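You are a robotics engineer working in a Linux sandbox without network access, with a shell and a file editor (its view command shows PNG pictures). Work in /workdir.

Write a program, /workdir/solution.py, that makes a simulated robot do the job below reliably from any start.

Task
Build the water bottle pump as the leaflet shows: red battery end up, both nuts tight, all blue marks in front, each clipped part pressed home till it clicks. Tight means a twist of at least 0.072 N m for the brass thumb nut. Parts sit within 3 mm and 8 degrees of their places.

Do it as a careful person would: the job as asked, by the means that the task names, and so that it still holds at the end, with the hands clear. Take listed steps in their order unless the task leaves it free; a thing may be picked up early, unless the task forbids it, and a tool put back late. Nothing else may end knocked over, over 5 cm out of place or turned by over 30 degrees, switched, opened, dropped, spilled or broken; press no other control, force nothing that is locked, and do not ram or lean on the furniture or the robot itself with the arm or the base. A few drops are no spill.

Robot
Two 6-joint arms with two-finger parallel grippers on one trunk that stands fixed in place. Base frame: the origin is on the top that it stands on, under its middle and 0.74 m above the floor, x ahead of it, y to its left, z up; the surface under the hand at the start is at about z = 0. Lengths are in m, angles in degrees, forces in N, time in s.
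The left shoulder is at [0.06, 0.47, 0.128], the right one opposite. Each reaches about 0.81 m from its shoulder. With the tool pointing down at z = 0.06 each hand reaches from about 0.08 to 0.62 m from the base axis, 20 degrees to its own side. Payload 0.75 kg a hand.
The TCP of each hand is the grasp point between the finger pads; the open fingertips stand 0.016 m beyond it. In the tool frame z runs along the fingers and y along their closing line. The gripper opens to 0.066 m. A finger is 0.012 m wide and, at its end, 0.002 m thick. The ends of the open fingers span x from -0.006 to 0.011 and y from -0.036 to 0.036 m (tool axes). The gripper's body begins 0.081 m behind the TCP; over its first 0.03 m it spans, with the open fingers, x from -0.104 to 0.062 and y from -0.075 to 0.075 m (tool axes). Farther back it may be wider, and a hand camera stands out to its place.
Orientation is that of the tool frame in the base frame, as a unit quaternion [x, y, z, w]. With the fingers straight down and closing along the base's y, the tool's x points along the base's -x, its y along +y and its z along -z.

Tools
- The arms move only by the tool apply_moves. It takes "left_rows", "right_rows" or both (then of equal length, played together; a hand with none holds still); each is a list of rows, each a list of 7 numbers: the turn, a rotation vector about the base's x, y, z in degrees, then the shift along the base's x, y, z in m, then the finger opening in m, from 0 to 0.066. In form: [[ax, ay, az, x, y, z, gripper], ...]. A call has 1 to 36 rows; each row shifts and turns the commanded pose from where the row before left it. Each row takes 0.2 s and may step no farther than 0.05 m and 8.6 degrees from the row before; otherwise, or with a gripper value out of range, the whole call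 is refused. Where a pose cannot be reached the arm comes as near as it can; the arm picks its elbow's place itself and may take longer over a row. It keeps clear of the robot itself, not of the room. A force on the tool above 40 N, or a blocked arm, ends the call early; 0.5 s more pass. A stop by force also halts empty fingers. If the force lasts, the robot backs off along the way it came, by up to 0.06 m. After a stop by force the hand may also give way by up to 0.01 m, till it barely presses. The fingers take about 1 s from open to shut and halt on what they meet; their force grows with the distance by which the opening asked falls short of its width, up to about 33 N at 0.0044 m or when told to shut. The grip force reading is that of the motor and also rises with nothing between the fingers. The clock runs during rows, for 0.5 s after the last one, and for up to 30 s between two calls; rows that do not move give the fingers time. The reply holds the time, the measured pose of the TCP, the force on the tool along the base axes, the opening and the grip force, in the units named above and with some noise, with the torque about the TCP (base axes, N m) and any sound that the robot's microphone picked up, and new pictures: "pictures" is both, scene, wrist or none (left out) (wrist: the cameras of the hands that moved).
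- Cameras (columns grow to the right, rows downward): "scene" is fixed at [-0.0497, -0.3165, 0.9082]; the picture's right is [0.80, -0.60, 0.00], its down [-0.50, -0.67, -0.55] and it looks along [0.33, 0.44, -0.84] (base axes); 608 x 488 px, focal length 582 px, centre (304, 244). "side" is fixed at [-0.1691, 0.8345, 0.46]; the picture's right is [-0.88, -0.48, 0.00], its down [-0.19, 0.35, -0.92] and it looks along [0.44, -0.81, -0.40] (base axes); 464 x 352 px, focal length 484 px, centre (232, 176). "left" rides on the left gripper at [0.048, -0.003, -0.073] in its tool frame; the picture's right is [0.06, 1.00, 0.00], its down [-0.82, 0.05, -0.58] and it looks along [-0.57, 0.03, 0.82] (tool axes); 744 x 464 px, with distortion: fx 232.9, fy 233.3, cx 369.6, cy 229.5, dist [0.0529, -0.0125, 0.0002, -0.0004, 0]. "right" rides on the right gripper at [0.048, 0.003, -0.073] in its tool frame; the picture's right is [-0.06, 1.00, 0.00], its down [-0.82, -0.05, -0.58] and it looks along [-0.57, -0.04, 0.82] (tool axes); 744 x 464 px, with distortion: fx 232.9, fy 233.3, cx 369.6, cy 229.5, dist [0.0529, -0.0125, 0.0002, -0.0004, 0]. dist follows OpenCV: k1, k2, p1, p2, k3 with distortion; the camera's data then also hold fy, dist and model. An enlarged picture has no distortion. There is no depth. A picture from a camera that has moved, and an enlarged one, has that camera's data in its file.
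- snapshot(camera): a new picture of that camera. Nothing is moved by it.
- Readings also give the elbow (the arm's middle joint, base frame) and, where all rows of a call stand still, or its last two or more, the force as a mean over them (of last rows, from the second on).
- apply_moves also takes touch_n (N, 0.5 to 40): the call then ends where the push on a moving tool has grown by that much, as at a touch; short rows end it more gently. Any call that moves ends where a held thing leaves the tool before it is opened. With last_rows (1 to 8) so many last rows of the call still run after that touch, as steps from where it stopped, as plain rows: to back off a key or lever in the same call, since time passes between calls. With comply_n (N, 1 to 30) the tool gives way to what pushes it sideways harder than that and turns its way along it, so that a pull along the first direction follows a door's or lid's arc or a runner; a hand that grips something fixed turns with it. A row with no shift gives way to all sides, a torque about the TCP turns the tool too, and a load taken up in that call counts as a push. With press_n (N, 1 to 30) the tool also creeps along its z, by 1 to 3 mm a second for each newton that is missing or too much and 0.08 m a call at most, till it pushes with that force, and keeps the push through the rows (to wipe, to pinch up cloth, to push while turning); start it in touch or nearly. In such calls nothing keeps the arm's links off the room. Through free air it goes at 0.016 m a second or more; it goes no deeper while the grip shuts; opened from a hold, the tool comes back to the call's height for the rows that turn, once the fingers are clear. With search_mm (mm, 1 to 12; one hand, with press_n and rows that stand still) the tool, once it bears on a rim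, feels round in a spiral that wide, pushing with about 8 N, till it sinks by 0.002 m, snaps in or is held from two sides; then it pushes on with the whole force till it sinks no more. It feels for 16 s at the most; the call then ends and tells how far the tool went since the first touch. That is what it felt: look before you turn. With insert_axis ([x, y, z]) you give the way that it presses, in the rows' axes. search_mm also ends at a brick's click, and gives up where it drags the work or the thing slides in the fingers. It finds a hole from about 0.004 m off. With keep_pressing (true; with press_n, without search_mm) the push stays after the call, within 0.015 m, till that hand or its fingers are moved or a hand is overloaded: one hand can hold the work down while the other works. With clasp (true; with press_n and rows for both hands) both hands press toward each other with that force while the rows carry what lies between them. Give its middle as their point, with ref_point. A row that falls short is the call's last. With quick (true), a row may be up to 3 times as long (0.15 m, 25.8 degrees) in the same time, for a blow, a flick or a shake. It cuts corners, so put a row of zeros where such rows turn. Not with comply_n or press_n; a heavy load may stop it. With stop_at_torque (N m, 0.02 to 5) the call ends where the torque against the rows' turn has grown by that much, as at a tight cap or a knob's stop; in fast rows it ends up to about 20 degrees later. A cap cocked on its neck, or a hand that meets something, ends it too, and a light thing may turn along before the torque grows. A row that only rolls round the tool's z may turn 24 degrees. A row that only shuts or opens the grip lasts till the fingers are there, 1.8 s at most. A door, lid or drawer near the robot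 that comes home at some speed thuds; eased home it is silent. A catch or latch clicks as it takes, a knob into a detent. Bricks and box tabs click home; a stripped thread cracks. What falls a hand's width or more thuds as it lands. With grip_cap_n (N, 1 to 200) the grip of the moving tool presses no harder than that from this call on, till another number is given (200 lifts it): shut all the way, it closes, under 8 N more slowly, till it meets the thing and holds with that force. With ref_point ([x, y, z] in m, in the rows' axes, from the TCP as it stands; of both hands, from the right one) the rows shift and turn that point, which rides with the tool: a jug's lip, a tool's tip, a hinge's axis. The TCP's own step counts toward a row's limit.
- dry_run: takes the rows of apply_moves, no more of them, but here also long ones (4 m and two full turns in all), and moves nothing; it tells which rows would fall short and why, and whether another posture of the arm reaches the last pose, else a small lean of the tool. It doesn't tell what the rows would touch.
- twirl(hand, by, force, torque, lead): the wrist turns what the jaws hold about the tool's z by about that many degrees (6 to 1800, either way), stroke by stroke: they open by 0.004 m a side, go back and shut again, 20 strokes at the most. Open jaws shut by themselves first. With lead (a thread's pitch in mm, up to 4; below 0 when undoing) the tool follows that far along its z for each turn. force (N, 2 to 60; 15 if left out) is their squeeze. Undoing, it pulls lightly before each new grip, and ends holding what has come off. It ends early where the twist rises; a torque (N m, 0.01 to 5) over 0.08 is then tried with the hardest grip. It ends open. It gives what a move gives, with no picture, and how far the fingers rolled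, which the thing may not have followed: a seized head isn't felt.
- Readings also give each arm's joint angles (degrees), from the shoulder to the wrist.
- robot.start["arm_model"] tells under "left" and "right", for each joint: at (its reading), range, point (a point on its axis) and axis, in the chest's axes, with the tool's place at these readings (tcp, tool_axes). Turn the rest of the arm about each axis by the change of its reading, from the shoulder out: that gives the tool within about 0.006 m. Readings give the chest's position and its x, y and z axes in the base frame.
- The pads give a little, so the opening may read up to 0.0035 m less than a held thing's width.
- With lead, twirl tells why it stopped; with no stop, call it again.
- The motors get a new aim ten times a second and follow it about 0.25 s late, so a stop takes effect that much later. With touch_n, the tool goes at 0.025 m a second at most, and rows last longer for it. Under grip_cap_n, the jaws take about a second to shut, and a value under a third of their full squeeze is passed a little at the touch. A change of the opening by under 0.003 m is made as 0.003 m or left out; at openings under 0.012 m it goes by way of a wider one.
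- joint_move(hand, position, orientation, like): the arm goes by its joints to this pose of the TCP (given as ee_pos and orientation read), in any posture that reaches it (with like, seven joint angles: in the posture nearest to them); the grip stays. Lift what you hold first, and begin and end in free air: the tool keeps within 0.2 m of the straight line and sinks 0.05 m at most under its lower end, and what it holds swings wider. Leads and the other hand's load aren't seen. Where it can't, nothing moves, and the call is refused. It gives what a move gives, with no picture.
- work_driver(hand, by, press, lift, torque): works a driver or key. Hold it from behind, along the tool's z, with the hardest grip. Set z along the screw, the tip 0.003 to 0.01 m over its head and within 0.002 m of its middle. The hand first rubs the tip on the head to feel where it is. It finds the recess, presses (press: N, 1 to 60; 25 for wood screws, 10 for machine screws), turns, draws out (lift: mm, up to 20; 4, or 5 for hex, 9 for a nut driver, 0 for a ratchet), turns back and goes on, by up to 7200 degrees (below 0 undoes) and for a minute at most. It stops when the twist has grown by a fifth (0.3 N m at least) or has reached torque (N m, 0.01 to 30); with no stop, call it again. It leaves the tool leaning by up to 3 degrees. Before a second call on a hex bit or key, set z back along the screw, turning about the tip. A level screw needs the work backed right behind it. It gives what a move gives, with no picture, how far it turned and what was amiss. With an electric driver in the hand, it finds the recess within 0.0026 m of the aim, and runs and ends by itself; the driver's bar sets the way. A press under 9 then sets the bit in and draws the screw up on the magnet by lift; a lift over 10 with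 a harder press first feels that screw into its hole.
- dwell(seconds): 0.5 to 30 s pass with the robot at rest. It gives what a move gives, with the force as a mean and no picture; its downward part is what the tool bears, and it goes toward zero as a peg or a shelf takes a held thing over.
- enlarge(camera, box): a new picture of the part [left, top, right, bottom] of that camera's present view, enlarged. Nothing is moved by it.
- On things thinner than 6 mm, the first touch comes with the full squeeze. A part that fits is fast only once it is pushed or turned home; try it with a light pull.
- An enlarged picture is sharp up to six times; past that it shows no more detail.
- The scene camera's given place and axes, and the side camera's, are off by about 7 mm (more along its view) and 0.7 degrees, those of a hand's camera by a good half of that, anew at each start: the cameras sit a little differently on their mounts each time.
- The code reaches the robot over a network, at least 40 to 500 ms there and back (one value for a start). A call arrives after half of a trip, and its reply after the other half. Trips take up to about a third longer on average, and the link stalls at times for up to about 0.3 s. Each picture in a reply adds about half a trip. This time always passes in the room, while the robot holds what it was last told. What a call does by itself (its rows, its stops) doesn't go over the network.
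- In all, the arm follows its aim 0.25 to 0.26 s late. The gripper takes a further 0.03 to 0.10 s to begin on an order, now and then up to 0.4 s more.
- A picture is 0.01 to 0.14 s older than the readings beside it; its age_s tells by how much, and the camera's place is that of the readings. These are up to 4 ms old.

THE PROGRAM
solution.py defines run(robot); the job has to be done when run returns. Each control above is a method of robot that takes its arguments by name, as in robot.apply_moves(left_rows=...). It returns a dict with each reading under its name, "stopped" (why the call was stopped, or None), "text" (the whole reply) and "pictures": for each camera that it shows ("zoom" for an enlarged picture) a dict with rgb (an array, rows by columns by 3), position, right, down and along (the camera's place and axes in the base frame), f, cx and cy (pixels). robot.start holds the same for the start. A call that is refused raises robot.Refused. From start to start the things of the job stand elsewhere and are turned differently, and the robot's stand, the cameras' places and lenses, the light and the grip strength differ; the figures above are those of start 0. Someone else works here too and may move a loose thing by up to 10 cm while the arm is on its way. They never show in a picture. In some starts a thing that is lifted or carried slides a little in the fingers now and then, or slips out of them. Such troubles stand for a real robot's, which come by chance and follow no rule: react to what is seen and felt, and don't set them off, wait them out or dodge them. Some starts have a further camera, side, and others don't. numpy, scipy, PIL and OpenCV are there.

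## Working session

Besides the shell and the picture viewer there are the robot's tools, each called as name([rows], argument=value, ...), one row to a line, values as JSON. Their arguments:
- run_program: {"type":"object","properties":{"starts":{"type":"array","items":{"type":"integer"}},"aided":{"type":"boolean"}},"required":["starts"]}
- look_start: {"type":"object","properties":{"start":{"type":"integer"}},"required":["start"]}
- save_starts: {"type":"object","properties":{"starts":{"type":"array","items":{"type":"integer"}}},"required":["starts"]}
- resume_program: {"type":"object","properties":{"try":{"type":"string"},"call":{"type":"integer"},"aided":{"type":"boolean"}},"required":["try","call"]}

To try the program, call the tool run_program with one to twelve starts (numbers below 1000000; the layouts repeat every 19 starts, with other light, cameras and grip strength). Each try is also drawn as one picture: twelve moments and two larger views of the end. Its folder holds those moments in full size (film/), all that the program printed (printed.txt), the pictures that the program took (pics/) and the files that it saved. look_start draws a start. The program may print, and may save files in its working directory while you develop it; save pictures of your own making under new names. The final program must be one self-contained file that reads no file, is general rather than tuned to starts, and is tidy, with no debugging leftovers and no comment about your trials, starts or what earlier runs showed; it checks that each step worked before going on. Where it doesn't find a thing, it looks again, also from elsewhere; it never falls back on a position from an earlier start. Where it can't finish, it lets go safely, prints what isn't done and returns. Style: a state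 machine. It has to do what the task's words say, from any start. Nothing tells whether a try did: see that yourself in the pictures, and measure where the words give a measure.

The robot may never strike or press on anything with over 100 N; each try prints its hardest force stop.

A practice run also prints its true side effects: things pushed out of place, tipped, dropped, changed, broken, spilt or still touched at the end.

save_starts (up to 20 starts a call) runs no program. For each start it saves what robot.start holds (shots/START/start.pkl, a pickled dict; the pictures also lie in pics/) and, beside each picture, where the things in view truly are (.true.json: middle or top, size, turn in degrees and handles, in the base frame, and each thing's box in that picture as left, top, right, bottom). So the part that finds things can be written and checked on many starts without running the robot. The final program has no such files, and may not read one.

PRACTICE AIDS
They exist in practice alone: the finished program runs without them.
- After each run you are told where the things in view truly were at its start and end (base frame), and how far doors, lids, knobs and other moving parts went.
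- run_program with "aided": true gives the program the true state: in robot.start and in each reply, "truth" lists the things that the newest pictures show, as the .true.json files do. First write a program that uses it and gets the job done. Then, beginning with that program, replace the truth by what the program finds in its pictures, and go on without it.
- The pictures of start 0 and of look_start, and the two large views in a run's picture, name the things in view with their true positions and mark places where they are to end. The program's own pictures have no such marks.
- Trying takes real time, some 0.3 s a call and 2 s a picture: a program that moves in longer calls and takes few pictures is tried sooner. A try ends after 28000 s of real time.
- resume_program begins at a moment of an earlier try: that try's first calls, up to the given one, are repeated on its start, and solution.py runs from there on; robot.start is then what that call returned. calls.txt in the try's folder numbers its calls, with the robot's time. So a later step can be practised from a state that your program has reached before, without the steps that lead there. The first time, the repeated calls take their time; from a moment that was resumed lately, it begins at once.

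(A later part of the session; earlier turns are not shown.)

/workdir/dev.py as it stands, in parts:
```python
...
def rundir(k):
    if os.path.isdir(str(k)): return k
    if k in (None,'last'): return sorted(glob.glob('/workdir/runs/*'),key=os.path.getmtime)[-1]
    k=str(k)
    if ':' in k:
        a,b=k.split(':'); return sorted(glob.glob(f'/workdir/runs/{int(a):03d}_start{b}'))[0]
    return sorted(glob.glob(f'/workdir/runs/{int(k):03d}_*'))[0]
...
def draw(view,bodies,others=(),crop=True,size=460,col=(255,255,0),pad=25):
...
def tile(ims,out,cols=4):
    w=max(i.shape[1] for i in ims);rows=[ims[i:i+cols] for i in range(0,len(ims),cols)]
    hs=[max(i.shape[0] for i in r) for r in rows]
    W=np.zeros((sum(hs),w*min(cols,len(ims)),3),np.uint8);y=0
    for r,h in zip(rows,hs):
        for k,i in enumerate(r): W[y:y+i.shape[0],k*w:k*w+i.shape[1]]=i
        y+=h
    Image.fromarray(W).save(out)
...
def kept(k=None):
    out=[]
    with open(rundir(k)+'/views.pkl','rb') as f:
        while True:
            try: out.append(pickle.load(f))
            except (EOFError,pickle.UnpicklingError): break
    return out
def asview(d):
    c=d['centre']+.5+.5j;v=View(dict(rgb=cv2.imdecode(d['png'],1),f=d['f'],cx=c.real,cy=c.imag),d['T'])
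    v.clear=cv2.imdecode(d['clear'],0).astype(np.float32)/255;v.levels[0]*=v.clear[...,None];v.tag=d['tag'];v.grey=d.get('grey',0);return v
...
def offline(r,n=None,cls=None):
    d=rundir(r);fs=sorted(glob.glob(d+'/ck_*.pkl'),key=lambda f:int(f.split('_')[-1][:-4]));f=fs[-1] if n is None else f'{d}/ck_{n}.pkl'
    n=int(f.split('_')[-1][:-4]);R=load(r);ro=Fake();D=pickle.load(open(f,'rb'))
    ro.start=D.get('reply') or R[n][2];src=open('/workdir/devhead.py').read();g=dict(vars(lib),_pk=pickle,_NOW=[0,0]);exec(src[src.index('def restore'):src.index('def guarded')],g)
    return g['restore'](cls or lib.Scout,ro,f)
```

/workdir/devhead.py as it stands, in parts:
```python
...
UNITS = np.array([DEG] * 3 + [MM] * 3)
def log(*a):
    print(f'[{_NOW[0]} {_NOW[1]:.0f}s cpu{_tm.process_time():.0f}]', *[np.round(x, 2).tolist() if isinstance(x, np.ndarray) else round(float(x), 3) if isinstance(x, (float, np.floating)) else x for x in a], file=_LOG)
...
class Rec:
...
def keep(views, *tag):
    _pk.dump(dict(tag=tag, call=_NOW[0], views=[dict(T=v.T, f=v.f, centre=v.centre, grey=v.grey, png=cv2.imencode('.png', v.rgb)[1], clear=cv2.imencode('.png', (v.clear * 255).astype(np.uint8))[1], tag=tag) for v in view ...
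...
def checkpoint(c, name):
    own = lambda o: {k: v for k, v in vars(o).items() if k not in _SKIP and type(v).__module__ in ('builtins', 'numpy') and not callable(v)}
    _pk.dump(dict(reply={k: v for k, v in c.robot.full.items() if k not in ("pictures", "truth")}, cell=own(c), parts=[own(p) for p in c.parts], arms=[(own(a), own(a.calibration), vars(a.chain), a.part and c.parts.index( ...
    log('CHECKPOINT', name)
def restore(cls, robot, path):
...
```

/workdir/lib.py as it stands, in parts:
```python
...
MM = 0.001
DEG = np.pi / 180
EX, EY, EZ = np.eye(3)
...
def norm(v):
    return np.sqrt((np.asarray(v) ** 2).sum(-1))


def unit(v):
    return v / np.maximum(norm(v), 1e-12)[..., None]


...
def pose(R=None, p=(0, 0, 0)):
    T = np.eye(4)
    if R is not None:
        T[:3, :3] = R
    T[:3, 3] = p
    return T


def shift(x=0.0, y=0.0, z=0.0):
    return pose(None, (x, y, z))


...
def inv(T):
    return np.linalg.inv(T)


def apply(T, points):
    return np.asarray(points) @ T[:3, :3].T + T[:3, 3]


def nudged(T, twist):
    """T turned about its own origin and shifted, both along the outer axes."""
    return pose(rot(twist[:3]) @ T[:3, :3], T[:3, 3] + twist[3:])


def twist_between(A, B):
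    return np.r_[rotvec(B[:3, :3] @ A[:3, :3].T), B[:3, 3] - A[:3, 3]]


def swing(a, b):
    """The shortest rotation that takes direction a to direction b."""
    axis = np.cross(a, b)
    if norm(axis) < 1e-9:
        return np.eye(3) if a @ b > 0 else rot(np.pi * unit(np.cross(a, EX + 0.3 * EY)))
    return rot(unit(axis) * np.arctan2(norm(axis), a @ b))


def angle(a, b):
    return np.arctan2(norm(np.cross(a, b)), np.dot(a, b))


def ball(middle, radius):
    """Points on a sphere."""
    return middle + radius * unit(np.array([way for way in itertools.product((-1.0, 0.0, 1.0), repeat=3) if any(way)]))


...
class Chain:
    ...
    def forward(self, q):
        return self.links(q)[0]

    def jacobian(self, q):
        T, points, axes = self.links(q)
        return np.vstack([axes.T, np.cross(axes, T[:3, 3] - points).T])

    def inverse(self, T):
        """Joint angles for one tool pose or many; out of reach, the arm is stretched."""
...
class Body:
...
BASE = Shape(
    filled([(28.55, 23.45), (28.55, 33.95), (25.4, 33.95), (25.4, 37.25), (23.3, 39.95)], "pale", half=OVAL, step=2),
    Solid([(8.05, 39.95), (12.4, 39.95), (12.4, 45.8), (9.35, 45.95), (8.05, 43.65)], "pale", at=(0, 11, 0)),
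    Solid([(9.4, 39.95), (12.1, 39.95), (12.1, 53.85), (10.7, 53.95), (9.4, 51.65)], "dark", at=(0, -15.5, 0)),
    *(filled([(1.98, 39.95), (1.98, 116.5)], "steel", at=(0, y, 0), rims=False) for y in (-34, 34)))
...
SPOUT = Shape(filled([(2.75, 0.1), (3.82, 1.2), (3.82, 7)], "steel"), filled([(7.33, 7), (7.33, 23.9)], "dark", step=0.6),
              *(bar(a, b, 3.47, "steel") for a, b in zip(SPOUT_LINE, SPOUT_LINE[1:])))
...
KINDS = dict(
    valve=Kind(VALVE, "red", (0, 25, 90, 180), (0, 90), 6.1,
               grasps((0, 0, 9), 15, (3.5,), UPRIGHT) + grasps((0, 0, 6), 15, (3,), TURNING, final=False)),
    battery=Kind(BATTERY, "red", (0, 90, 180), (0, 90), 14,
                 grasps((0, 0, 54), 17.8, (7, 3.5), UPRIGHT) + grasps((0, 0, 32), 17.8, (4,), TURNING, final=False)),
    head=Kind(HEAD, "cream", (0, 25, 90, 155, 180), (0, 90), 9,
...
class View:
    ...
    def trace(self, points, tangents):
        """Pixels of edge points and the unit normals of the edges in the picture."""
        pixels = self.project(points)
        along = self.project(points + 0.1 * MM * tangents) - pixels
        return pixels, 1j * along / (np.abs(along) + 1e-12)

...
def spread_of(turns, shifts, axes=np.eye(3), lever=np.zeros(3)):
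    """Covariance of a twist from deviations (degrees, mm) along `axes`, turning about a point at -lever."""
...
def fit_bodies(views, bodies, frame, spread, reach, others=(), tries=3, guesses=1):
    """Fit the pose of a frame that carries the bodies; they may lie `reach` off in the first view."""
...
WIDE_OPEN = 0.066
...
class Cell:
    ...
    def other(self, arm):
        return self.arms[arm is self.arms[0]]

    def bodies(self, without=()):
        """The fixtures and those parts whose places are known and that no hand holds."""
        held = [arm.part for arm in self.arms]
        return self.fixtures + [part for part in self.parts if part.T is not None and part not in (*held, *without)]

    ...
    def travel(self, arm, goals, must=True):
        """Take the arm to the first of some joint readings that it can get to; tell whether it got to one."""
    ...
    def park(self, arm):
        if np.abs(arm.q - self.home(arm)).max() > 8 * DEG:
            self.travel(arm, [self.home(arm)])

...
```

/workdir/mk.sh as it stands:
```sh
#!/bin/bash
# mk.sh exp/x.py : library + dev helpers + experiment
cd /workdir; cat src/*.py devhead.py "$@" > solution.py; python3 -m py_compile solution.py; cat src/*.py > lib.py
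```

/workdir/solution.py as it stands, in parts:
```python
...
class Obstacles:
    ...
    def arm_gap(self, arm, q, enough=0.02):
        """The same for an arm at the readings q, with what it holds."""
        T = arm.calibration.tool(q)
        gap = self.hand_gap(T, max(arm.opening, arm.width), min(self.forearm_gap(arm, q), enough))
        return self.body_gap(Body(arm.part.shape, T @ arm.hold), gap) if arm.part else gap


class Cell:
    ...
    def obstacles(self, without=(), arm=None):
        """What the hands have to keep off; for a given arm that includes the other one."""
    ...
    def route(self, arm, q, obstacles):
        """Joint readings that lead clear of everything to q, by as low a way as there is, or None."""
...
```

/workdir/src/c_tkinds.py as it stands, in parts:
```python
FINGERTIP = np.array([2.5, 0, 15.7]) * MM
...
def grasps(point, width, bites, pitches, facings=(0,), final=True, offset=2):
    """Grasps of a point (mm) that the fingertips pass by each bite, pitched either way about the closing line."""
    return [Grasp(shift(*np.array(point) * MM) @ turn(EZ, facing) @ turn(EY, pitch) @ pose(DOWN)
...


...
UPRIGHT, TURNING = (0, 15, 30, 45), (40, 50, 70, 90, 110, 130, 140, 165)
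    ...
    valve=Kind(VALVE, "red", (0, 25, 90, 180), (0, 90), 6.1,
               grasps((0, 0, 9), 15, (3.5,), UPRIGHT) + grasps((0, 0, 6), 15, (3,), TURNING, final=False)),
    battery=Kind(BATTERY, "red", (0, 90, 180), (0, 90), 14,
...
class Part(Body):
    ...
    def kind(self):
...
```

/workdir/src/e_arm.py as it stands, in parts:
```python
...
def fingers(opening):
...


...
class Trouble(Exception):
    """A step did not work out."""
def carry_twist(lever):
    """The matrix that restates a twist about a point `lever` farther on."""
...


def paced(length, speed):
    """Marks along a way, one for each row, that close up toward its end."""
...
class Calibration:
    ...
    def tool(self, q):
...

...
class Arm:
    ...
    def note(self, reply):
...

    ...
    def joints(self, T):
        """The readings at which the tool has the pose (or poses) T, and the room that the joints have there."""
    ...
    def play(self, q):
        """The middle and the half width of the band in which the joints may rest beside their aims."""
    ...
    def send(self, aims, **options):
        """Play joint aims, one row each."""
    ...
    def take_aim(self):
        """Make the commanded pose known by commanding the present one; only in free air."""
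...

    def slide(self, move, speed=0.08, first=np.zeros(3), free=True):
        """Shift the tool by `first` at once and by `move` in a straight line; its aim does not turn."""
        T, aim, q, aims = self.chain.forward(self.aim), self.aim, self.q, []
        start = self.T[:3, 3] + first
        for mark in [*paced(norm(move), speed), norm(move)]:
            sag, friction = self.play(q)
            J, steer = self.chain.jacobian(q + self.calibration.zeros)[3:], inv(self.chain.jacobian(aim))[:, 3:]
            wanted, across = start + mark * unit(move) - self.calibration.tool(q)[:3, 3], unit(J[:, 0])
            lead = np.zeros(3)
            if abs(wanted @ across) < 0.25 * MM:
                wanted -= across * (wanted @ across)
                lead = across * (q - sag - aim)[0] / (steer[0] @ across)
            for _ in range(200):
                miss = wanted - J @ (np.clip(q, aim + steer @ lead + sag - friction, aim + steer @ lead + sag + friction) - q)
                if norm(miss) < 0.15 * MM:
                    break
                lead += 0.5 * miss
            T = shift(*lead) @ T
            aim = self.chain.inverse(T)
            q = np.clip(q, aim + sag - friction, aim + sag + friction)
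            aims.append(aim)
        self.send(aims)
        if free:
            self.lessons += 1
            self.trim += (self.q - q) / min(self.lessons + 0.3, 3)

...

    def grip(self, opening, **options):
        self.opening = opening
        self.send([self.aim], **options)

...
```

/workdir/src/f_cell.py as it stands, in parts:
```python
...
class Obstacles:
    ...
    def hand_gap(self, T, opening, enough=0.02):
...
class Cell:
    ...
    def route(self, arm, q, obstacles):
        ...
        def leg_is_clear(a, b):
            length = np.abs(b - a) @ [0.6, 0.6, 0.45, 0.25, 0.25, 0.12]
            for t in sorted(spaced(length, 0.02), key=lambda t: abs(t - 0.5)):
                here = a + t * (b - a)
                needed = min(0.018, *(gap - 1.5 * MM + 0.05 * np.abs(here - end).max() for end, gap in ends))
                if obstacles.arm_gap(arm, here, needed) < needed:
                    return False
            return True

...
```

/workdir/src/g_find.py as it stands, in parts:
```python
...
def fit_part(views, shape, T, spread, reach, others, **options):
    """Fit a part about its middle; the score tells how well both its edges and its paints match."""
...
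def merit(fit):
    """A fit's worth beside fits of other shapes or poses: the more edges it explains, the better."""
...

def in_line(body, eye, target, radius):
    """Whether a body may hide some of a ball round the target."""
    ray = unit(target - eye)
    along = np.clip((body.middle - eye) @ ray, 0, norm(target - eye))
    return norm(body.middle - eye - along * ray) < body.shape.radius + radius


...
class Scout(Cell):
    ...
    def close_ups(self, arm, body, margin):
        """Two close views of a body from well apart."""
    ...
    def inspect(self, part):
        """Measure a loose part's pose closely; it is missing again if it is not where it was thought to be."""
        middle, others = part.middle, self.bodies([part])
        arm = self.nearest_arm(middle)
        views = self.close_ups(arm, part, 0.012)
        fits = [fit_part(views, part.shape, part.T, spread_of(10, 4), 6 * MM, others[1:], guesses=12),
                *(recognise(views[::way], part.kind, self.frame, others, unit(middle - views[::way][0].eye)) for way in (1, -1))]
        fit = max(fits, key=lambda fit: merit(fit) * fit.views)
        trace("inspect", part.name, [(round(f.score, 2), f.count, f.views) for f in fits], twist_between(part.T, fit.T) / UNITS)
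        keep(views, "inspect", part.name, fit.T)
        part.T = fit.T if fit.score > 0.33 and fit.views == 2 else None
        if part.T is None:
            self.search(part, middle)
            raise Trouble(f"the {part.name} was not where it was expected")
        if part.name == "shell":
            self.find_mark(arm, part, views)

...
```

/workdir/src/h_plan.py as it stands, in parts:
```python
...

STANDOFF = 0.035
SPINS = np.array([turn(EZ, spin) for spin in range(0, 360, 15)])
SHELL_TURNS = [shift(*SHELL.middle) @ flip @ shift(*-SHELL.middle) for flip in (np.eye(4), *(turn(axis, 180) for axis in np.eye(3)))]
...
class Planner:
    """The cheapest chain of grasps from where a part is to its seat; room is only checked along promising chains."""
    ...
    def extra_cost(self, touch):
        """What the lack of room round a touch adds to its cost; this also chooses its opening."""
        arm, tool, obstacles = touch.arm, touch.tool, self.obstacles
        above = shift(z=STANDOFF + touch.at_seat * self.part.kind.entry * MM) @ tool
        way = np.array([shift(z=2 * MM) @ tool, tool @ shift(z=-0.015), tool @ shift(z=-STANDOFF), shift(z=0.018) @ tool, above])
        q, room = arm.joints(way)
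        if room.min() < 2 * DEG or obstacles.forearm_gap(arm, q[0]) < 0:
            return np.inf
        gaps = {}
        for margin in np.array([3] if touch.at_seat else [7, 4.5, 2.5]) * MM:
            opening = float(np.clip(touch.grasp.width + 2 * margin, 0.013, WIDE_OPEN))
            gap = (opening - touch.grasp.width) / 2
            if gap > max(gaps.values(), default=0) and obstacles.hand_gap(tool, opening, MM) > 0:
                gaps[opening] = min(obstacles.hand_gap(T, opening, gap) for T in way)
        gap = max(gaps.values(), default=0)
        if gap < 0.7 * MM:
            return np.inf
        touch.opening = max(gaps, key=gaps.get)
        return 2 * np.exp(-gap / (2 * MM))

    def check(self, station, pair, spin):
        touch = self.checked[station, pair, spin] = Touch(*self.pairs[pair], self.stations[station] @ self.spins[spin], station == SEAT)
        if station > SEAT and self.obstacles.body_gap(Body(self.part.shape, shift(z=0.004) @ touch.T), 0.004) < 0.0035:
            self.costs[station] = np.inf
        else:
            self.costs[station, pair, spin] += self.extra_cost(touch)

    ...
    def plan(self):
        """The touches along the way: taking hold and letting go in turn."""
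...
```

```bash
cd /workdir && export OMP_NUM_THREADS=1 OPENBLAS_NUM_THREADS=1; python3 - <<'E'
s=open('src/e_arm.py').read()
i=s.index("    def slide(");j=s.index("    def grip(")
s=s[:i]+'''    def slide(self, move, speed=0.08, first=np.zeros(6), point=FINGERTIP, free=True):
        """Move a point of the tool by the twist `first` at once and then by `move` in a straight line."""
        T, q, aims = nudged(self.chain.forward(self.aim), first * [1, 1, 1, 0, 0, 0]), self.q, []
        aim, start = self.chain.inverse(T), apply(self.T, point) + first[3:]
        for mark in [*paced(norm(move), speed), norm(move)]:
            (sag, friction), tool = self.play(q), self.calibration.tool(q)
            J = (carry_twist(tool[:3, :3] @ point) @ self.chain.jacobian(q + self.calibration.zeros))[3:]
            steer = inv(self.chain.jacobian(aim))[:, 3:]
            wanted, across = start + mark * unit(move) - apply(tool, point), unit(J[:, 0])
            lead = np.zeros(3)
            if abs(wanted @ across) < 0.25 * MM:
                wanted -= across * (wanted @ across)
                lead = across * (q - sag - aim)[0] / (steer[0] @ across)
            for _ in range(200):
                miss = wanted - J @ (np.clip(q, aim + steer @ lead + sag - friction, aim + steer @ lead + sag + friction) - q)
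                if norm(miss) < 0.15 * MM:
                    break
                lead += 0.5 * miss
            T = shift(*lead) @ T
            aim = self.chain.inverse(T)
            q = np.clip(q, aim + sag - friction, aim + sag + friction)
            aims.append(aim)
        self.send(aims)
        if free:
            self.lessons += 1
            self.trim += (self.q - q) / min(self.lessons + 0.3, 3)

    def approach(self, goal, way, stops, point=FINGERTIP):
        """Bring the tool toward a pose along a line, correcting one of its points at each distance (mm) in `stops`."""
        for left in np.array(stops) * MM:
            miss = apply(goal, point) - left * way - apply(self.T, point)
            askew = twist_between(self.T, goal)[:3]
            askew *= self.lessons == 1 and norm(askew) > 0.7 * DEG
            self.slide(way * (miss @ way), first=np.r_[askew, miss - way * (miss @ way)], point=point)
            trace("  approach", left / MM, (apply(self.T, point) - apply(goal, point) + left * way) / MM, twist_between(goal, self.T)[:3] / DEG)

'''+s[j:]
open('src/e_arm.py','w').write(s)
s=open('src/c_tkinds.py').read()
s=s.replace("grasps((0, 0, 9), 15, (3.5,), UPRIGHT)","grasps((0, 0, 9.5), 15, (3,), UPRIGHT)")
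open('src/c_tkinds.py','w').write(s)
s=open('src/h_plan.py').read()
s=s.replace("STANDOFF = 0.035\n","STANDOFF, HEADROOM = 0.032, 0.014\n")
s=s.replace('''        above = shift(z=STANDOFF + touch.at_seat * self.part.kind.entry * MM) @ tool
        way = np.array([shift(z=2 * MM) @ tool, tool @ shift(z=-0.015), tool @ shift(z=-STANDOFF), shift(z=0.018) @ tool, above])
''','''        back, up = (0.02, HEADROOM + self.part.kind.entry * MM) if touch.at_seat else (STANDOFF, STANDOFF)
        way = np.array([shift(z=2 * MM) @ tool, *(T for t in (0.5, 1) for T in (tool @ shift(z=-t * back), shift(z=t * up) @ tool))])
''')
open('src/h_plan.py','w').write(s)
s=open('src/g_find.py').read()
s=s.replace('''def in_line(''','''def settled(views, shape, fit, others):
    """The fit again, but level, if the part as good as lies or stands level."""
    up = fit.T[2, :3]
    level = unit(up * (np.abs(up) > 0.12))
    if shape is SPOUT or angle(up, level) < 1e-3:
        return fit
    T = shift(*apply(fit.T, shape.middle)) @ pose(fit.T[:3, :3] @ swing(level, up)) @ shift(*-shape.middle)
    again = fit_part(views, shape, T, spread_of([0.02, 0.02, 2], 1), 0, others)
    return again if again.score > 0.93 * fit.score else fit


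def in_line(''')
s=s.replace('''        fit = max(fits, key=lambda fit: merit(fit) * fit.views)
        trace("inspect", part.name, [(round(f.score, 2), f.count, f.views) for f in fits], twist_between(part.T, fit.T) / UNITS)''','''        fit = settled(views, part.shape, max(fits, key=lambda fit: merit(fit) * fit.views), others[1:])
        trace("inspect", part.name, fit.score, np.array([f.score for f in fits]), (apply(fit.T, part.shape.middle) - middle) / MM, fit.T[2, :3])''')
s=s.replace("fit.score > 0.33 and fit.views == 2","fit.score > 0.4 and fit.views == 2")
open('src/g_find.py','w').write(s)
E
cat > src/i_handle.py <<'E'


# ---------------------------------------------------------------------------
# Handling: taking parts up and putting them down
# ---------------------------------------------------------------------------

class Handler(Scout):
    def hover(self, arm, tool):
        q, room = arm.joints(tool)
        self.park(self.other(arm))
        self.travel(arm, [q] * int(room > 0))

    def take(self, part, touch):
        """Grip a loose part, after a last look whether it is still there, and lift it."""
        arm, grasp, part.T = touch.arm, touch.grasp, touch.T
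        arm.opening = touch.opening
        self.hover(arm, touch.tool @ shift(z=-STANDOFF))
        arm.approach(touch.tool, touch.tool[:3, 2], [24])
        view = arm.view(ball(part.middle, part.shape.radius + 6 * MM))
        fit = fit_part([view], part.shape, part.T, spread_of(0.3, 0.4), 2 * MM, self.bodies([part])[1:])
        trace("last look", part.name, fit.score, twist_between(part.T, fit.T) / UNITS)
        keep([view], "last", part.name, fit.T)
        if fit.score < 0.3:
            raise Trouble(f"the {part.name} has been moved")
        part.T = fit.T
        arm.approach(part.T @ grasp.T, touch.tool[:3, 2], [15, 9, 4, 0])
        arm.grip(0)
        trace("gripped", arm.width / MM, grasp.width / MM, arm.reply[arm.name + "_grip_force"])
        if abs(arm.width - grasp.width + MM) > 3.2 * MM:
            self.let_go(arm, touch.opening)
            raise Trouble(f"the fingers missed the {part.name}")
        # The closing fingers centre the part and square it up; the rest of the hand's offset stays.
        offset = twist_between(shift(*FINGERTIP), inv(arm.T) @ part.T @ grasp.T @ shift(*FINGERTIP)) * [0, 1, 0, 1, 0, 1]
        arm.part, arm.final = part, grasp.final
        arm.hold = nudged(shift(*FINGERTIP), offset) @ shift(*-FINGERTIP) @ inv(grasp.T)
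        arm.slide(0.022 * EZ, free=False)
        self.measure_hold(arm)

    def measure_hold(self, arm):
        """Find how the part sits in the fingers."""
        part, load = arm.part, arm.load
        view = arm.view(ball(load.middle, part.shape.radius + 5 * MM))
        load, lever = arm.load, arm.load.middle - apply(arm.T, FINGERTIP - 4 * MM * EZ)
        fit = fit_part([view], part.shape, load.T, spread_of([1, 3, 0.5], [0.6, 0.3, 0.6], arm.T[:3, :3], lever), 3 * MM, [], guesses=12)
        trace("hold", part.name, fit.score, fit.count, twist_between(arm.hold, inv(arm.T) @ fit.T) / UNITS, arm.width / MM)
        keep([view], "hold", part.name, fit.T)
        arm.hold = inv(arm.T) @ fit.T

    def let_go(self, arm, opening, back=0.025):
        arm.grip(opening)
        if arm.part:
            arm.part.T, arm.part = arm.load.T, None
        arm.slide(-back * arm.T[:3, 2], free=False)

    def put_down(self, touch):
        arm = touch.arm
        self.hover(arm, shift(z=HEADROOM) @ touch.tool)
        self.measure_hold(arm)
        arm.approach(touch.T @ inv(arm.hold), -EZ, [8, 3, -0.5])
        self.let_go(arm, touch.opening)
E
cat > exp/ins.py <<'E'
def state(arm,tag,seat):
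    r=arm.reply;log('  ',tag,twist_between(seat,arm.load.T)[[3,4,5,0,1,2]]/UNITS[::-1],'F',np.array(r[arm.name+'_contact_force']),'w',arm.width/MM)
def raw(arm,rows=3,**kw):
    arm.note(arm.robot.apply_moves(**{arm.name+'_rows':[[0,0,0,0,0,0,float(arm.opening)]]*rows},**kw))
def insert(c,part,touch):
    arm=touch.arm;entry=part.kind.entry
    c.hover(arm,shift(z=HEADROOM+entry*MM)@touch.tool)
    c.measure_hold(arm)
    pump=[c.fixtures[1],*[p for p in c.parts if p.fitted]]
    view=arm.view(ball(touch.T[:3,3],.05));M=c.frame@shift(z=part.seat[2,3])
    fit=fit_bodies([view],pump,M,spread_of([.15,.15,1],[.7,.7,.15]),2*MM,[arm.load,*c.fixtures[2:]])
    log('pump',fit.score,fit.count,twist_between(M,fit.T)/UNITS);keep([view],'pump',part.name,fit.T@inv(M)@c.frame)
    seat=fit.T@inv(M)@touch.T;goal=seat@inv(arm.hold);point=arm.hold[:3,3]
    arm.approach(goal,-EZ,entry+np.array([11,8,5,2]),point)
    left=entry+2
    while left>-2:
        step=min(left+2.5,4 if entry-left<4 else 25);left-=step
        arm.slide(-EZ*step*MM,.03,point=point,free=False);state(arm,f'lower {left:.1f}',seat)
        if (arm.load.T[2,3]-seat[2,3])/MM>max(left,0)+3:
            raw(arm,press_n=10,search_mm=4,insert_axis=[0,0,-1]);state(arm,'search',seat)
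            h=(arm.load.T[2,3]-seat[2,3])/MM
            if h>entry-2 or h<12: break
            left=h
    if part.name=='nut':
        for _ in range(4):
            arm.note(c.robot.twirl(hand=arm.name,by=1800,force=20,torque=.1,lead=.7));state(arm,'twirl',seat)
            if 'twist' in arm.reply['text']: break
    else:
        raw(arm,12,press_n=25,insert_axis=[0,0,-1]);state(arm,'press',seat)
    arm.opening=touch.opening;raw(arm,2);state(arm,'open',seat)
    arm.part=None;part.T=seat;part.fitted=True
    arm.note(c.robot.apply_moves(**{arm.name+'_rows':[[0,0,0,*(-.008*arm.T[:3,2]).tolist(),float(arm.opening)]]*4}))
    arm.take_aim()
    views=c.close_ups(arm,part,.01);fit=fit_part(views,part.shape,seat,spread_of(3,2),3*MM,c.bodies([part])[1:])
    log('RESULT',part.name,fit.score,twist_between(seat,fit.T)/UNITS);keep(views,'result',part.name,fit.T)
    part.T=c.frame@part.seat
def build(c,names):
    for part in c.parts:
        if part.fitted: continue
        if part.name not in names: break
        for _ in range(5):
            try:
                if not any(a.part for a in c.arms):
                    c.inspect(part)
                    c.take(part,Planner(c,part,c.frame@part.seat).plan()[0]);checkpoint(c,'held '+part.name)
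                touch=Planner(c,part,c.frame@part.seat).plan()[1]
                if touch.at_seat: insert(c,part,touch);checkpoint(c,'fitted '+part.name);break
                c.put_down(touch)
            except Trouble as e: log('TROUBLE',e)
        else: return
E
cat > exp/go.py <<'E'
@guarded
def run(robot):
    c=restore(Handler,Rec(robot),'/workdir/runs/014_start3/ck_107.pkl')
    build(c,'valve battery head motor spacer circuit nut')
E
python3 - <<'E'
import pickle,sys
sys.path.insert(0,'/workdir')
d=pickle.load(open('/workdir/runs/014_start3/ck_107.pkl','rb'));print(d['cell'].keys(),d['parts'][0].keys(),d['arms'][0][0].keys(),d['arms'][0][1].keys())
E
./mk.sh exp/ins.py exp/go.py; python3 t7.py valve,nut 14:3 14:12
```

```text
dict_keys(['frame']) dict_keys(['T', 'name', 'seat', 'fitted', 'mark_seen']) dict_keys(['name', 'lens', 'grey', 'aim', 'opening', 'trim', 'lessons', 'hold', 'final']) dict_keys(['drawn_mount', 'sightings', 'spread', 'errors', 'zeros', 'stand', 'mount'])
== 14:3
valve 0.3 123 1.6 l(39,34 t1@-15 x@165 p0 c0.0 o7.0) l(34,10 t0@0 x@-105 p0 c0.0 o3.0)
nut 0.2 44 1.8 l(23,-2 t9@-17 x@-12 p0 c0.0 o4.5) l(34,12 t0@0 x@180 p0 c0.0 o3.0)
nut 0.2 45 1.9 l(23,-7 t3@85 x@88 p0 c0.0 o4.5) l(34,5 t0@0 x@180 p0 c0.0 o3.0)
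== 14:12
valve 0.3 126 1.6 l(29,21 t0@-45 x@-175 p0 c0.0 o7.0) l(36,6 t0@0 x@-105 p0 c0.0 o3.0)
nut 0.8 436 2.8 r(25,-11 t2@107 x@-75 p0 c0.0 o7.0) r(18,-0 t0@0 x@150 p0 c0.0 o7.0) l(18,-0 t0@0 x@180 p0 c0.0 o7.0) l(36,8 t0@0 x@-180 p0 c0.0 o3.0)
nut 0.3 90 1.8 r(25,-6 t1@-133 x@-105 p0 c0.0 o4.5) r(36,1 t0@0 x@-180 p0 c0.0 o3.0)
```

resume_program(try="014_start3", call=107)

```text
start 3: the program ran to its end; ended at 240 s after 15 calls; force stops 0; side effects: wp valve is still touched; picture: runs/015_start3/film.png
truly, at the start (base frame, m): red valve middle [0.394, 0.338, 0.017], turned -26.0 degrees; blue battery middle [0.328, 0.196, 0.042], turned 158.0 degrees; white spacer middle [0.31, 0.25, 0.043], turned -90.0 degrees; white spacer middle [0.31, 0.31, 0.043], turned -90.0 degrees; green circuit board middle [0.395, 0.25, 0.027], turned -90.0 degrees; blue lamp ring middle [0.146, -0.161, 0.004], turned 96.0 degrees; pump head middle [0.355, 0.365, 0.02], turned 75.0 degrees; pump motor middle [0.262, 0.137, 0.021], turned -40.0 degrees; brass thumb nut middle [0.24, -0.015, 0.014], turned -90.0 degrees; brass thumb nut middle [0.24, -0.07, 0.014], turned -90.0 degrees; black pump shell middle [0.415, -0.016, 0.038], turned 169.0 degrees; grey pump lid middle [0.304, -0.076, 0.022], turned 100.0 degrees; silver key middle [0.215, -0.138, 0.017], turned 42.0 degrees; steel spout middle [0.401, -0.114, 0.016], turned 142.0 degrees; green staff t-shirt middle [0.588, 0.398, 0.048], its own corners (two of the hem, then the upper outer ends) [[0.682, 0.406, 0.008], [0.578, 0.378, 0.006], [0.668, 0.527, 0.016], [0.657, 0.338, 0.005]], the middle of its top edge [0.477, 0.43, 0.008], 12% lying open; tea towel middle [0.291, 0.532, 0.02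], its own corners [[0.404, 0.457, 0.029], [0.404, 0.606, 0.005], [0.19, 0.606, 0.005], [0.182, 0.461, 0.024]], 25% lying open
truly, at the end (base frame, m): red valve middle [0.394, 0.337, 0.038], turned -26.0 degrees; blue battery middle [0.328, 0.196, 0.042], turned 158.0 degrees; white spacer middle [0.31, 0.25, 0.043], turned -90.0 degrees; white spacer middle [0.31, 0.31, 0.043], turned -90.0 degrees; green circuit board middle [0.395, 0.25, 0.027], turned -90.0 degrees; blue lamp ring middle [0.146, -0.161, 0.004], turned 96.0 degrees; pump head middle [0.355, 0.365, 0.02], turned 75.0 degrees; pump motor middle [0.263, 0.138, 0.021], turned 39.0 degrees; brass thumb nut middle [0.24, -0.015, 0.014], turned -90.0 degrees; brass thumb nut middle [0.24, -0.07, 0.014], turned -90.0 degrees; black pump shell middle [0.415, -0.016, 0.038], turned 169.0 degrees; grey pump lid middle [0.304, -0.076, 0.022], turned 100.0 degrees; silver key middle [0.215, -0.138, 0.017], turned 42.0 degrees; steel spout middle [0.401, -0.114, 0.016], turned 142.0 degrees; green staff t-shirt middle [0.588, 0.397, 0.048], its own corners (two of the hem, then the upper outer ends) [[0.682, 0.406, 0.008], [0.578, 0.378, 0.006], [0.668, 0.527, 0.016], [0.657, 0.338, 0.005]], the middle of its top edge [0.477, 0.43, 0.008], 12% lying open; grey laundry tub middle [0.58, 0.42, 0.043], turned -90.0 degrees
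```

```bash
cd /workdir; cut -c1-220 runs/015_start3/log.txt; head -3 runs/015_start3/calls.txt;tail -2 runs/015_start3/calls.txt; cat > show.py <<'E'
from dev import *
# show.py run kinds(comma) [names] [max]
ims=[];r=sys.argv[1];tags=sys.argv[2].split(',');names=sys.argv[3] if len(sys.argv)>3 else '';sl=eval('slice('+sys.argv[4]+')') if len(sys.argv)>4 else slice(None)
for r in r.split(','):
  for d in [d for d in kept(r) if d['tag'][0] in tags and (not names or d['tag'][1] in names)][sl]:
    t=d['tag']
    for v in d['views']:
        im=draw(asview(v),[Body(BASE if t[0]=='pump' else KINDS[t[1]].shape,t[2])],crop=False,size=560)[:,90:-90].copy()
        cv2.putText(im,f"{r} {d['call']} {t[0]} {t[1]}",(4,14),0,.5,(0,255,255));ims.append(im)
tile(ims,'v/a.png',4)
E
python3 show.py 15 inspect,last,hold
```

```text
[112 228s cpu1] inspect valve 0.778 [0.77, 0.79, 0.79] [-0.39, -0.53, -0.63] [-0.0, 0.0, 1.0]
[112 228s cpu2] plan valve 123 1.595 l(39,34 t0@103 x@150 p0 c0.0 o7.0) l(34,10 t0@0 x@-105 p0 c0.0 o3.0)
[114 232s cpu2]   approach 24.0 [1.58, 0.65, -0.13] [0.17, -0.27, 0.56]
[115 232s cpu2] last look valve 0.78 [-0.07, -0.12, -0.0, -0.01, 0.13, -0.4]
[116 234s cpu2]   approach 15.0 [-0.6, -0.92, 0.47] [-0.21, -0.03, 0.36]
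[117 235s cpu2]   approach 9.0 [-0.65, -1.05, 0.74] [-0.35, -0.12, 0.01]
[118 236s cpu2]   approach 4.0 [-0.97, -1.23, 0.05] [-0.31, -0.01, -0.09]
[119 237s cpu2]   approach 0.0 [-0.98, -0.29, 0.15] [-0.16, 0.07, -0.08]
[120 238s cpu2] gripped 13.5 15.0 33.1
[122 240s cpu2] hold valve 0.77 68 [-0.21, -0.89, -0.01, -0.67, 0.28, 0.23] 13.5
[122 240s cpu2] CHECKPOINT held valve
[122 240s cpu2] plan valve 23 1.468 held l(34,10 t1@-89 x@-105 p1 c0 o3.0)
[122 240s cpu3] TROUBLE the left arm has no clear way
[122 240s cpu3] plan valve 23 1.468 held l(34,10 t1@-89 x@-105 p1 c0 o3.0)
[122 240s cpu4] TROUBLE the left arm has no clear way
[122 240s cpu4] plan valve 23 1.468 held l(34,10 t1@-89 x@-105 p1 c0 o3.0)
[122 240s cpu5] TROUBLE the left arm has no clear way
[122 240s cpu5] plan valve 23 1.468 held l(34,10 t1@-89 x@-105 p1 c0 o3.0)
[122 240s cpu6] TROUBLE the left arm has no clear way
[122 240s cpu6] plan valve 23 1.468 held l(34,10 t1@-89 x@-105 p1 c0 o3.0)
[122 240s cpu7] TROUBLE the left arm has no clear way
1 1.6 s joint_move
2 2.4 s joint_move
3 4.5 s apply_moves
121 239.7 s apply_moves
122 239.8 s enlarge
```

View /workdir/v/a.png

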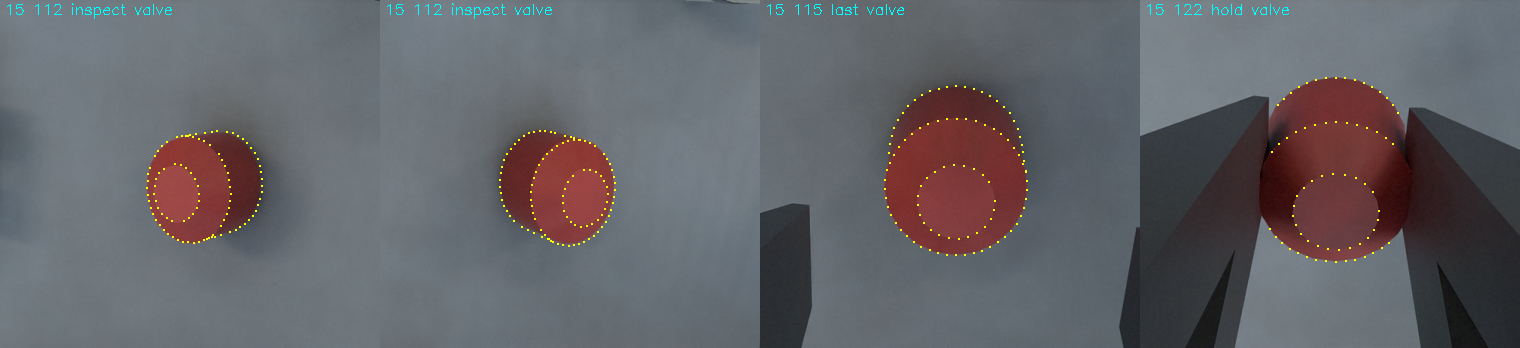

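```bash
cd /workdir && export OMP_NUM_THREADS=1 OPENBLAS_NUM_THREADS=1; stat -c '%w %y %n' runs/015_start3/{log.txt,film.png,solution.py} runs/014_start3/{log.txt,film.png} runs/013_start2/{log.txt,film.png}; python3 - <<'E'
from dev import *
c=offline(15,cls=Handler);L=c.arms[0];p=L.part;print(p and p.name,L.q/DEG,L.T[:3,3],L.opening)
t=Planner(c,p,c.frame@p.seat).plan()[1];q,room=L.joints(shift(z=.02)@t.tool);ob=c.obstacles(arm=L)
print(q/DEG,room,ob.arm_gap(L,L.q),ob.arm_gap(L,q),c.route(L,q,ob))
for h in(0,.005,.01,.02,.03,.06,.1,.15): print(h,[(round(ob.arm_gap(L,L.joints(shift(z=h)@T)[0])/MM,1),round(np.abs(L.joints(shift(z=h)@T)[0]-L.joints(T)[0]).max()*50,1)) for T in (L.T,shift(z=.02)@t.tool)])
E
```

```text
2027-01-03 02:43:30.443656798 +0000 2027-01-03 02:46:09.039663488 +0000 runs/015_start3/log.txt
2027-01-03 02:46:26.979664244 +0000 1970-01-01 00:00:00.000000000 +0000 runs/015_start3/film.png
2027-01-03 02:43:29.763656770 +0000 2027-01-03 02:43:29.767470143 +0000 runs/015_start3/solution.py
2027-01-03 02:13:53.419581846 +0000 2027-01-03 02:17:54.988778055 +0000 runs/014_start3/log.txt
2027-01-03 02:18:02.067592334 +0000 1970-01-01 00:00:00.000000000 +0000 runs/014_start3/film.png
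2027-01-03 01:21:02.363448096 +0000 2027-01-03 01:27:58.803465661 +0000 runs/013_start2/log.txt
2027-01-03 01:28:10.127466139 +0000 1970-01-01 00:00:00.000000000 +0000 runs/013_start2/film.png
valve [-22.43   9.48 112.92   0.84  57.47   6.66] [0.39 0.34 0.05] 0
[ -53.21   24.41   82.28    0.61   71.09 -129.  ] 0.7956352146882358 0.02 0.001930037157613119 None
0 [(20.0, np.float64(0.0)), (np.float64(1.9), np.float64(0.0))]
0.005 [(20.0, np.float64(0.8)), (np.float64(1.9), np.float64(0.7))]
0.01 [(20.0, np.float64(1.6)), (np.float64(1.9), np.float64(1.4))]
0.02 [(20.0, np.float64(3.2)), (np.float64(2.6), np.float64(2.9))]
0.03 [(20.0, np.float64(4.8)), (np.float64(6.9), np.float64(4.4))]
0.06 [(20.0, np.float64(9.6)), (np.float64(15.2), np.float64(9.0))]
0.1 [(20.0, np.float64(16.1)), (20.0, np.float64(15.5))]
0.15 [(20.0, np.float64(24.2)), (20.0, np.float64(24.6))]
```

```bash
cd /workdir && export OMP_NUM_THREADS=1 OPENBLAS_NUM_THREADS=1; python3 - <<'E'
s=open('src/h_plan.py').read()
i=s.index("        gaps = {}\n");j=s.index("    def check(")
s=s[:i]+'''        best = np.inf
        for margin in np.array([3] if touch.at_seat else [7, 4.5, 2.5]) * MM:
            opening = float(np.clip(touch.grasp.width + 2 * margin, 0.013, WIDE_OPEN))
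            margin = (opening - touch.grasp.width) / 2
            if 2 * np.exp(-margin / (2 * MM)) < best and obstacles.hand_gap(tool, opening, MM) > 0:
                gaps = np.array([obstacles.hand_gap(T, opening, 0.012) for T in way])
                cost = 2 * np.exp(-min(margin, gaps[0] + MM, *gaps[1:]) / (2 * MM)) + 0.2 * np.exp(-gaps / (5 * MM)).sum()
                if gaps.min() > 0.7 * MM and cost < best:
                    best, touch.opening = cost, opening
        return max(0, best - (0.5 if touch.at_seat else 0.15))

'''+s[j:]
open('src/h_plan.py','w').write(s)
s=open('src/f_cell.py').read()
s=s.replace("gap - 1.5 * MM + 0.05 * np","gap - 1.5 * MM + 0.03 * np")
open('src/f_cell.py','w').write(s)
s=open('src/i_handle.py').read()
i=s.index("    def hover(");j=s.index("    def take(")
s=s[:i]+'''    def clear_distance(self, arm, tool, way, least):
        """How far the tool has to go from a pose along a way to be well clear of things, as far as the arm reaches."""
        obstacles, best = self.obstacles(), (-np.inf, 0.0)
        for distance in (least / 2, *(least + np.arange(0, 0.1, 0.008))):
            q, room = arm.joints(shift(*distance * way) @ tool)
            if room < 0:
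                break
            best = max(best, (obstacles.arm_gap(arm, q, 0.008) - 0.03 * distance - (distance < least), distance))
        return best[1]

    def close_in(self, arm, tool, way, least, stop):
        """Travel to where the hand is clear before a pose, and go on along the way till `stop` is left."""
        self.park(self.other(arm))
        distance = self.clear_distance(arm, tool, -way, least)
        self.travel(arm, [arm.joints(shift(*-distance * way) @ tool)[0]])
        stops = np.linspace(max(distance - 0.008, stop), stop, 1 + max(0, int((distance - stop + 0.006) / 0.018)))
        arm.approach(tool, way, stops[-1:] / MM if len(stops) == 1 else stops / MM)

    def back_off(self, arm, way, least):
        arm.slide(self.clear_distance(arm, arm.T, way, least) * way, free=False)

'''+s[j:]
s=s.replace('''        self.hover(arm, touch.tool @ shift(z=-STANDOFF))
        arm.approach(touch.tool, touch.tool[:3, 2], [24])
''','''        self.close_in(arm, touch.tool, touch.tool[:3, 2], STANDOFF, 0.024)
''').replace("stops[-1:] / MM if len(stops) == 1 else stops / MM","stops / MM")
s=s.replace("arm.slide(0.022 * EZ, free=False)","self.back_off(arm, EZ, 0.02)")
s=s.replace("def let_go(self, arm, opening, back=0.025):","def let_go(self, arm, opening):").replace("arm.slide(-back * arm.T[:3, 2], free=False)","self.back_off(arm, -arm.T[:3, 2], 0.02)")
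s=s.replace("self.hover(arm, shift(z=HEADROOM) @ touch.tool)","self.close_in(arm, touch.tool, -EZ, 0.02, 0.012)").replace("[8, 3, -0.5]","[7, 3, -0.5]")
open('src/i_handle.py','w').write(s)
s=open('exp/ins.py').read()
s=s.replace("c.hover(arm,shift(z=HEADROOM+entry*MM)@touch.tool)","c.close_in(arm,touch.tool,-EZ,(18+entry)*MM,(12+entry)*MM)").replace("[11,8,5,2]","[8,5,2]")
s=s.replace("*(-.008*arm.T[:3,2]).tolist()","*(-c.clear_distance(arm,arm.T,-arm.T[:3,2],.03)/4*arm.T[:3,2]).tolist()")
open('exp/ins.py','w').write(s)
E
cat > go.sh <<'E'
#!/bin/bash
# go.sh RUN CALL 'python statement' [exp files]
cd /workdir; d=$(python3 -c "from dev import rundir;print(rundir('$1'))")
cat > exp/go.py <<EOF
@guarded
def run(robot):
    c=restore(${CLS:-Handler},Rec(robot),'$d/ck_$2.pkl')
    $3
EOF
shift 3; ./mk.sh "$@" exp/go.py; echo $d; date
E
chmod +x go.sh; ./go.sh 14:3 107 "build(c,'valve battery head motor spacer circuit nut')" exp/ins.py
```

```text
/workdir/runs/014_start3
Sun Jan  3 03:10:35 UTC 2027
```

resume_program(try="014_start3", call=107)

```text
start 3: the program ran to its end; ended at 868 s after 304 calls; force stops 0; side effects: none; picture: runs/016_start3/film.png
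truly, at the start (base frame, m): red valve middle [0.394, 0.338, 0.017], turned -26.0 degrees; blue battery middle [0.328, 0.196, 0.042], turned 158.0 degrees; white spacer middle [0.31, 0.25, 0.043], turned -90.0 degrees; white spacer middle [0.31, 0.31, 0.043], turned -90.0 degrees; green circuit board middle [0.395, 0.25, 0.027], turned -90.0 degrees; blue lamp ring middle [0.146, -0.161, 0.004], turned 96.0 degrees; pump head middle [0.355, 0.365, 0.02], turned 75.0 degrees; pump motor middle [0.262, 0.137, 0.021], turned -40.0 degrees; brass thumb nut middle [0.24, -0.015, 0.014], turned -90.0 degrees; brass thumb nut middle [0.24, -0.07, 0.014], turned -90.0 degrees; black pump shell middle [0.415, -0.016, 0.038], turned 169.0 degrees; grey pump lid middle [0.304, -0.076, 0.022], turned 100.0 degrees; silver key middle [0.215, -0.138, 0.017], turned 42.0 degrees; steel spout middle [0.401, -0.114, 0.016], turned 142.0 degrees; green staff t-shirt middle [0.588, 0.398, 0.048], its own corners (two of the hem, then the upper outer ends) [[0.682, 0.406, 0.008], [0.578, 0.378, 0.006], [0.668, 0.527, 0.016], [0.657, 0.338, 0.005]], the middle of its top edge [0.477, 0.43, 0.008], 12% lying open; tea towel middle [0.291, 0.532, 0.02], its own corners [[0.404, 0.457, 0.029], [0.404, 0.606, 0.005], [0.19, 0.606, 0.005], [0.182, 0.461, 0.024]], 25% lying open
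truly, at the end (base frame, m): blue battery middle [0.345, 0.069, 0.082], turned 88.0 degrees; white spacer middle [0.345, 0.119, 0.083], turned 69.0 degrees; white spacer middle [0.346, 0.051, 0.083], turned -158.0 degrees; green circuit board middle [0.345, 0.086, 0.122], turned -90.0 degrees; blue lamp ring middle [0.146, -0.161, 0.004], turned 96.0 degrees; pump head middle [0.345, 0.096, 0.066], turned 1.0 degrees; pump motor middle [0.435, 0.066, 0.021], turned 58.0 degrees; brass thumb nut middle [0.345, 0.119, 0.127], turned 106.0 degrees; brass thumb nut middle [0.403, 0.065, 0.016], turned 117.0 degrees; black pump shell middle [0.415, -0.017, 0.038], turned 169.0 degrees; grey pump lid middle [0.304, -0.077, 0.022], turned 100.0 degrees; silver key middle [0.215, -0.139, 0.017], turned 42.0 degrees; steel spout middle [0.401, -0.115, 0.015], turned 143.0 degrees; pump base middle [0.345, 0.085, 0.067], turned -89.0 degrees; pump parts board middle [0.325, 0.084, 0.026], turned -90.0 degrees; bottle pump leaflet middle [0.621, 0.007, 0.133], turned -91.0 degrees
```

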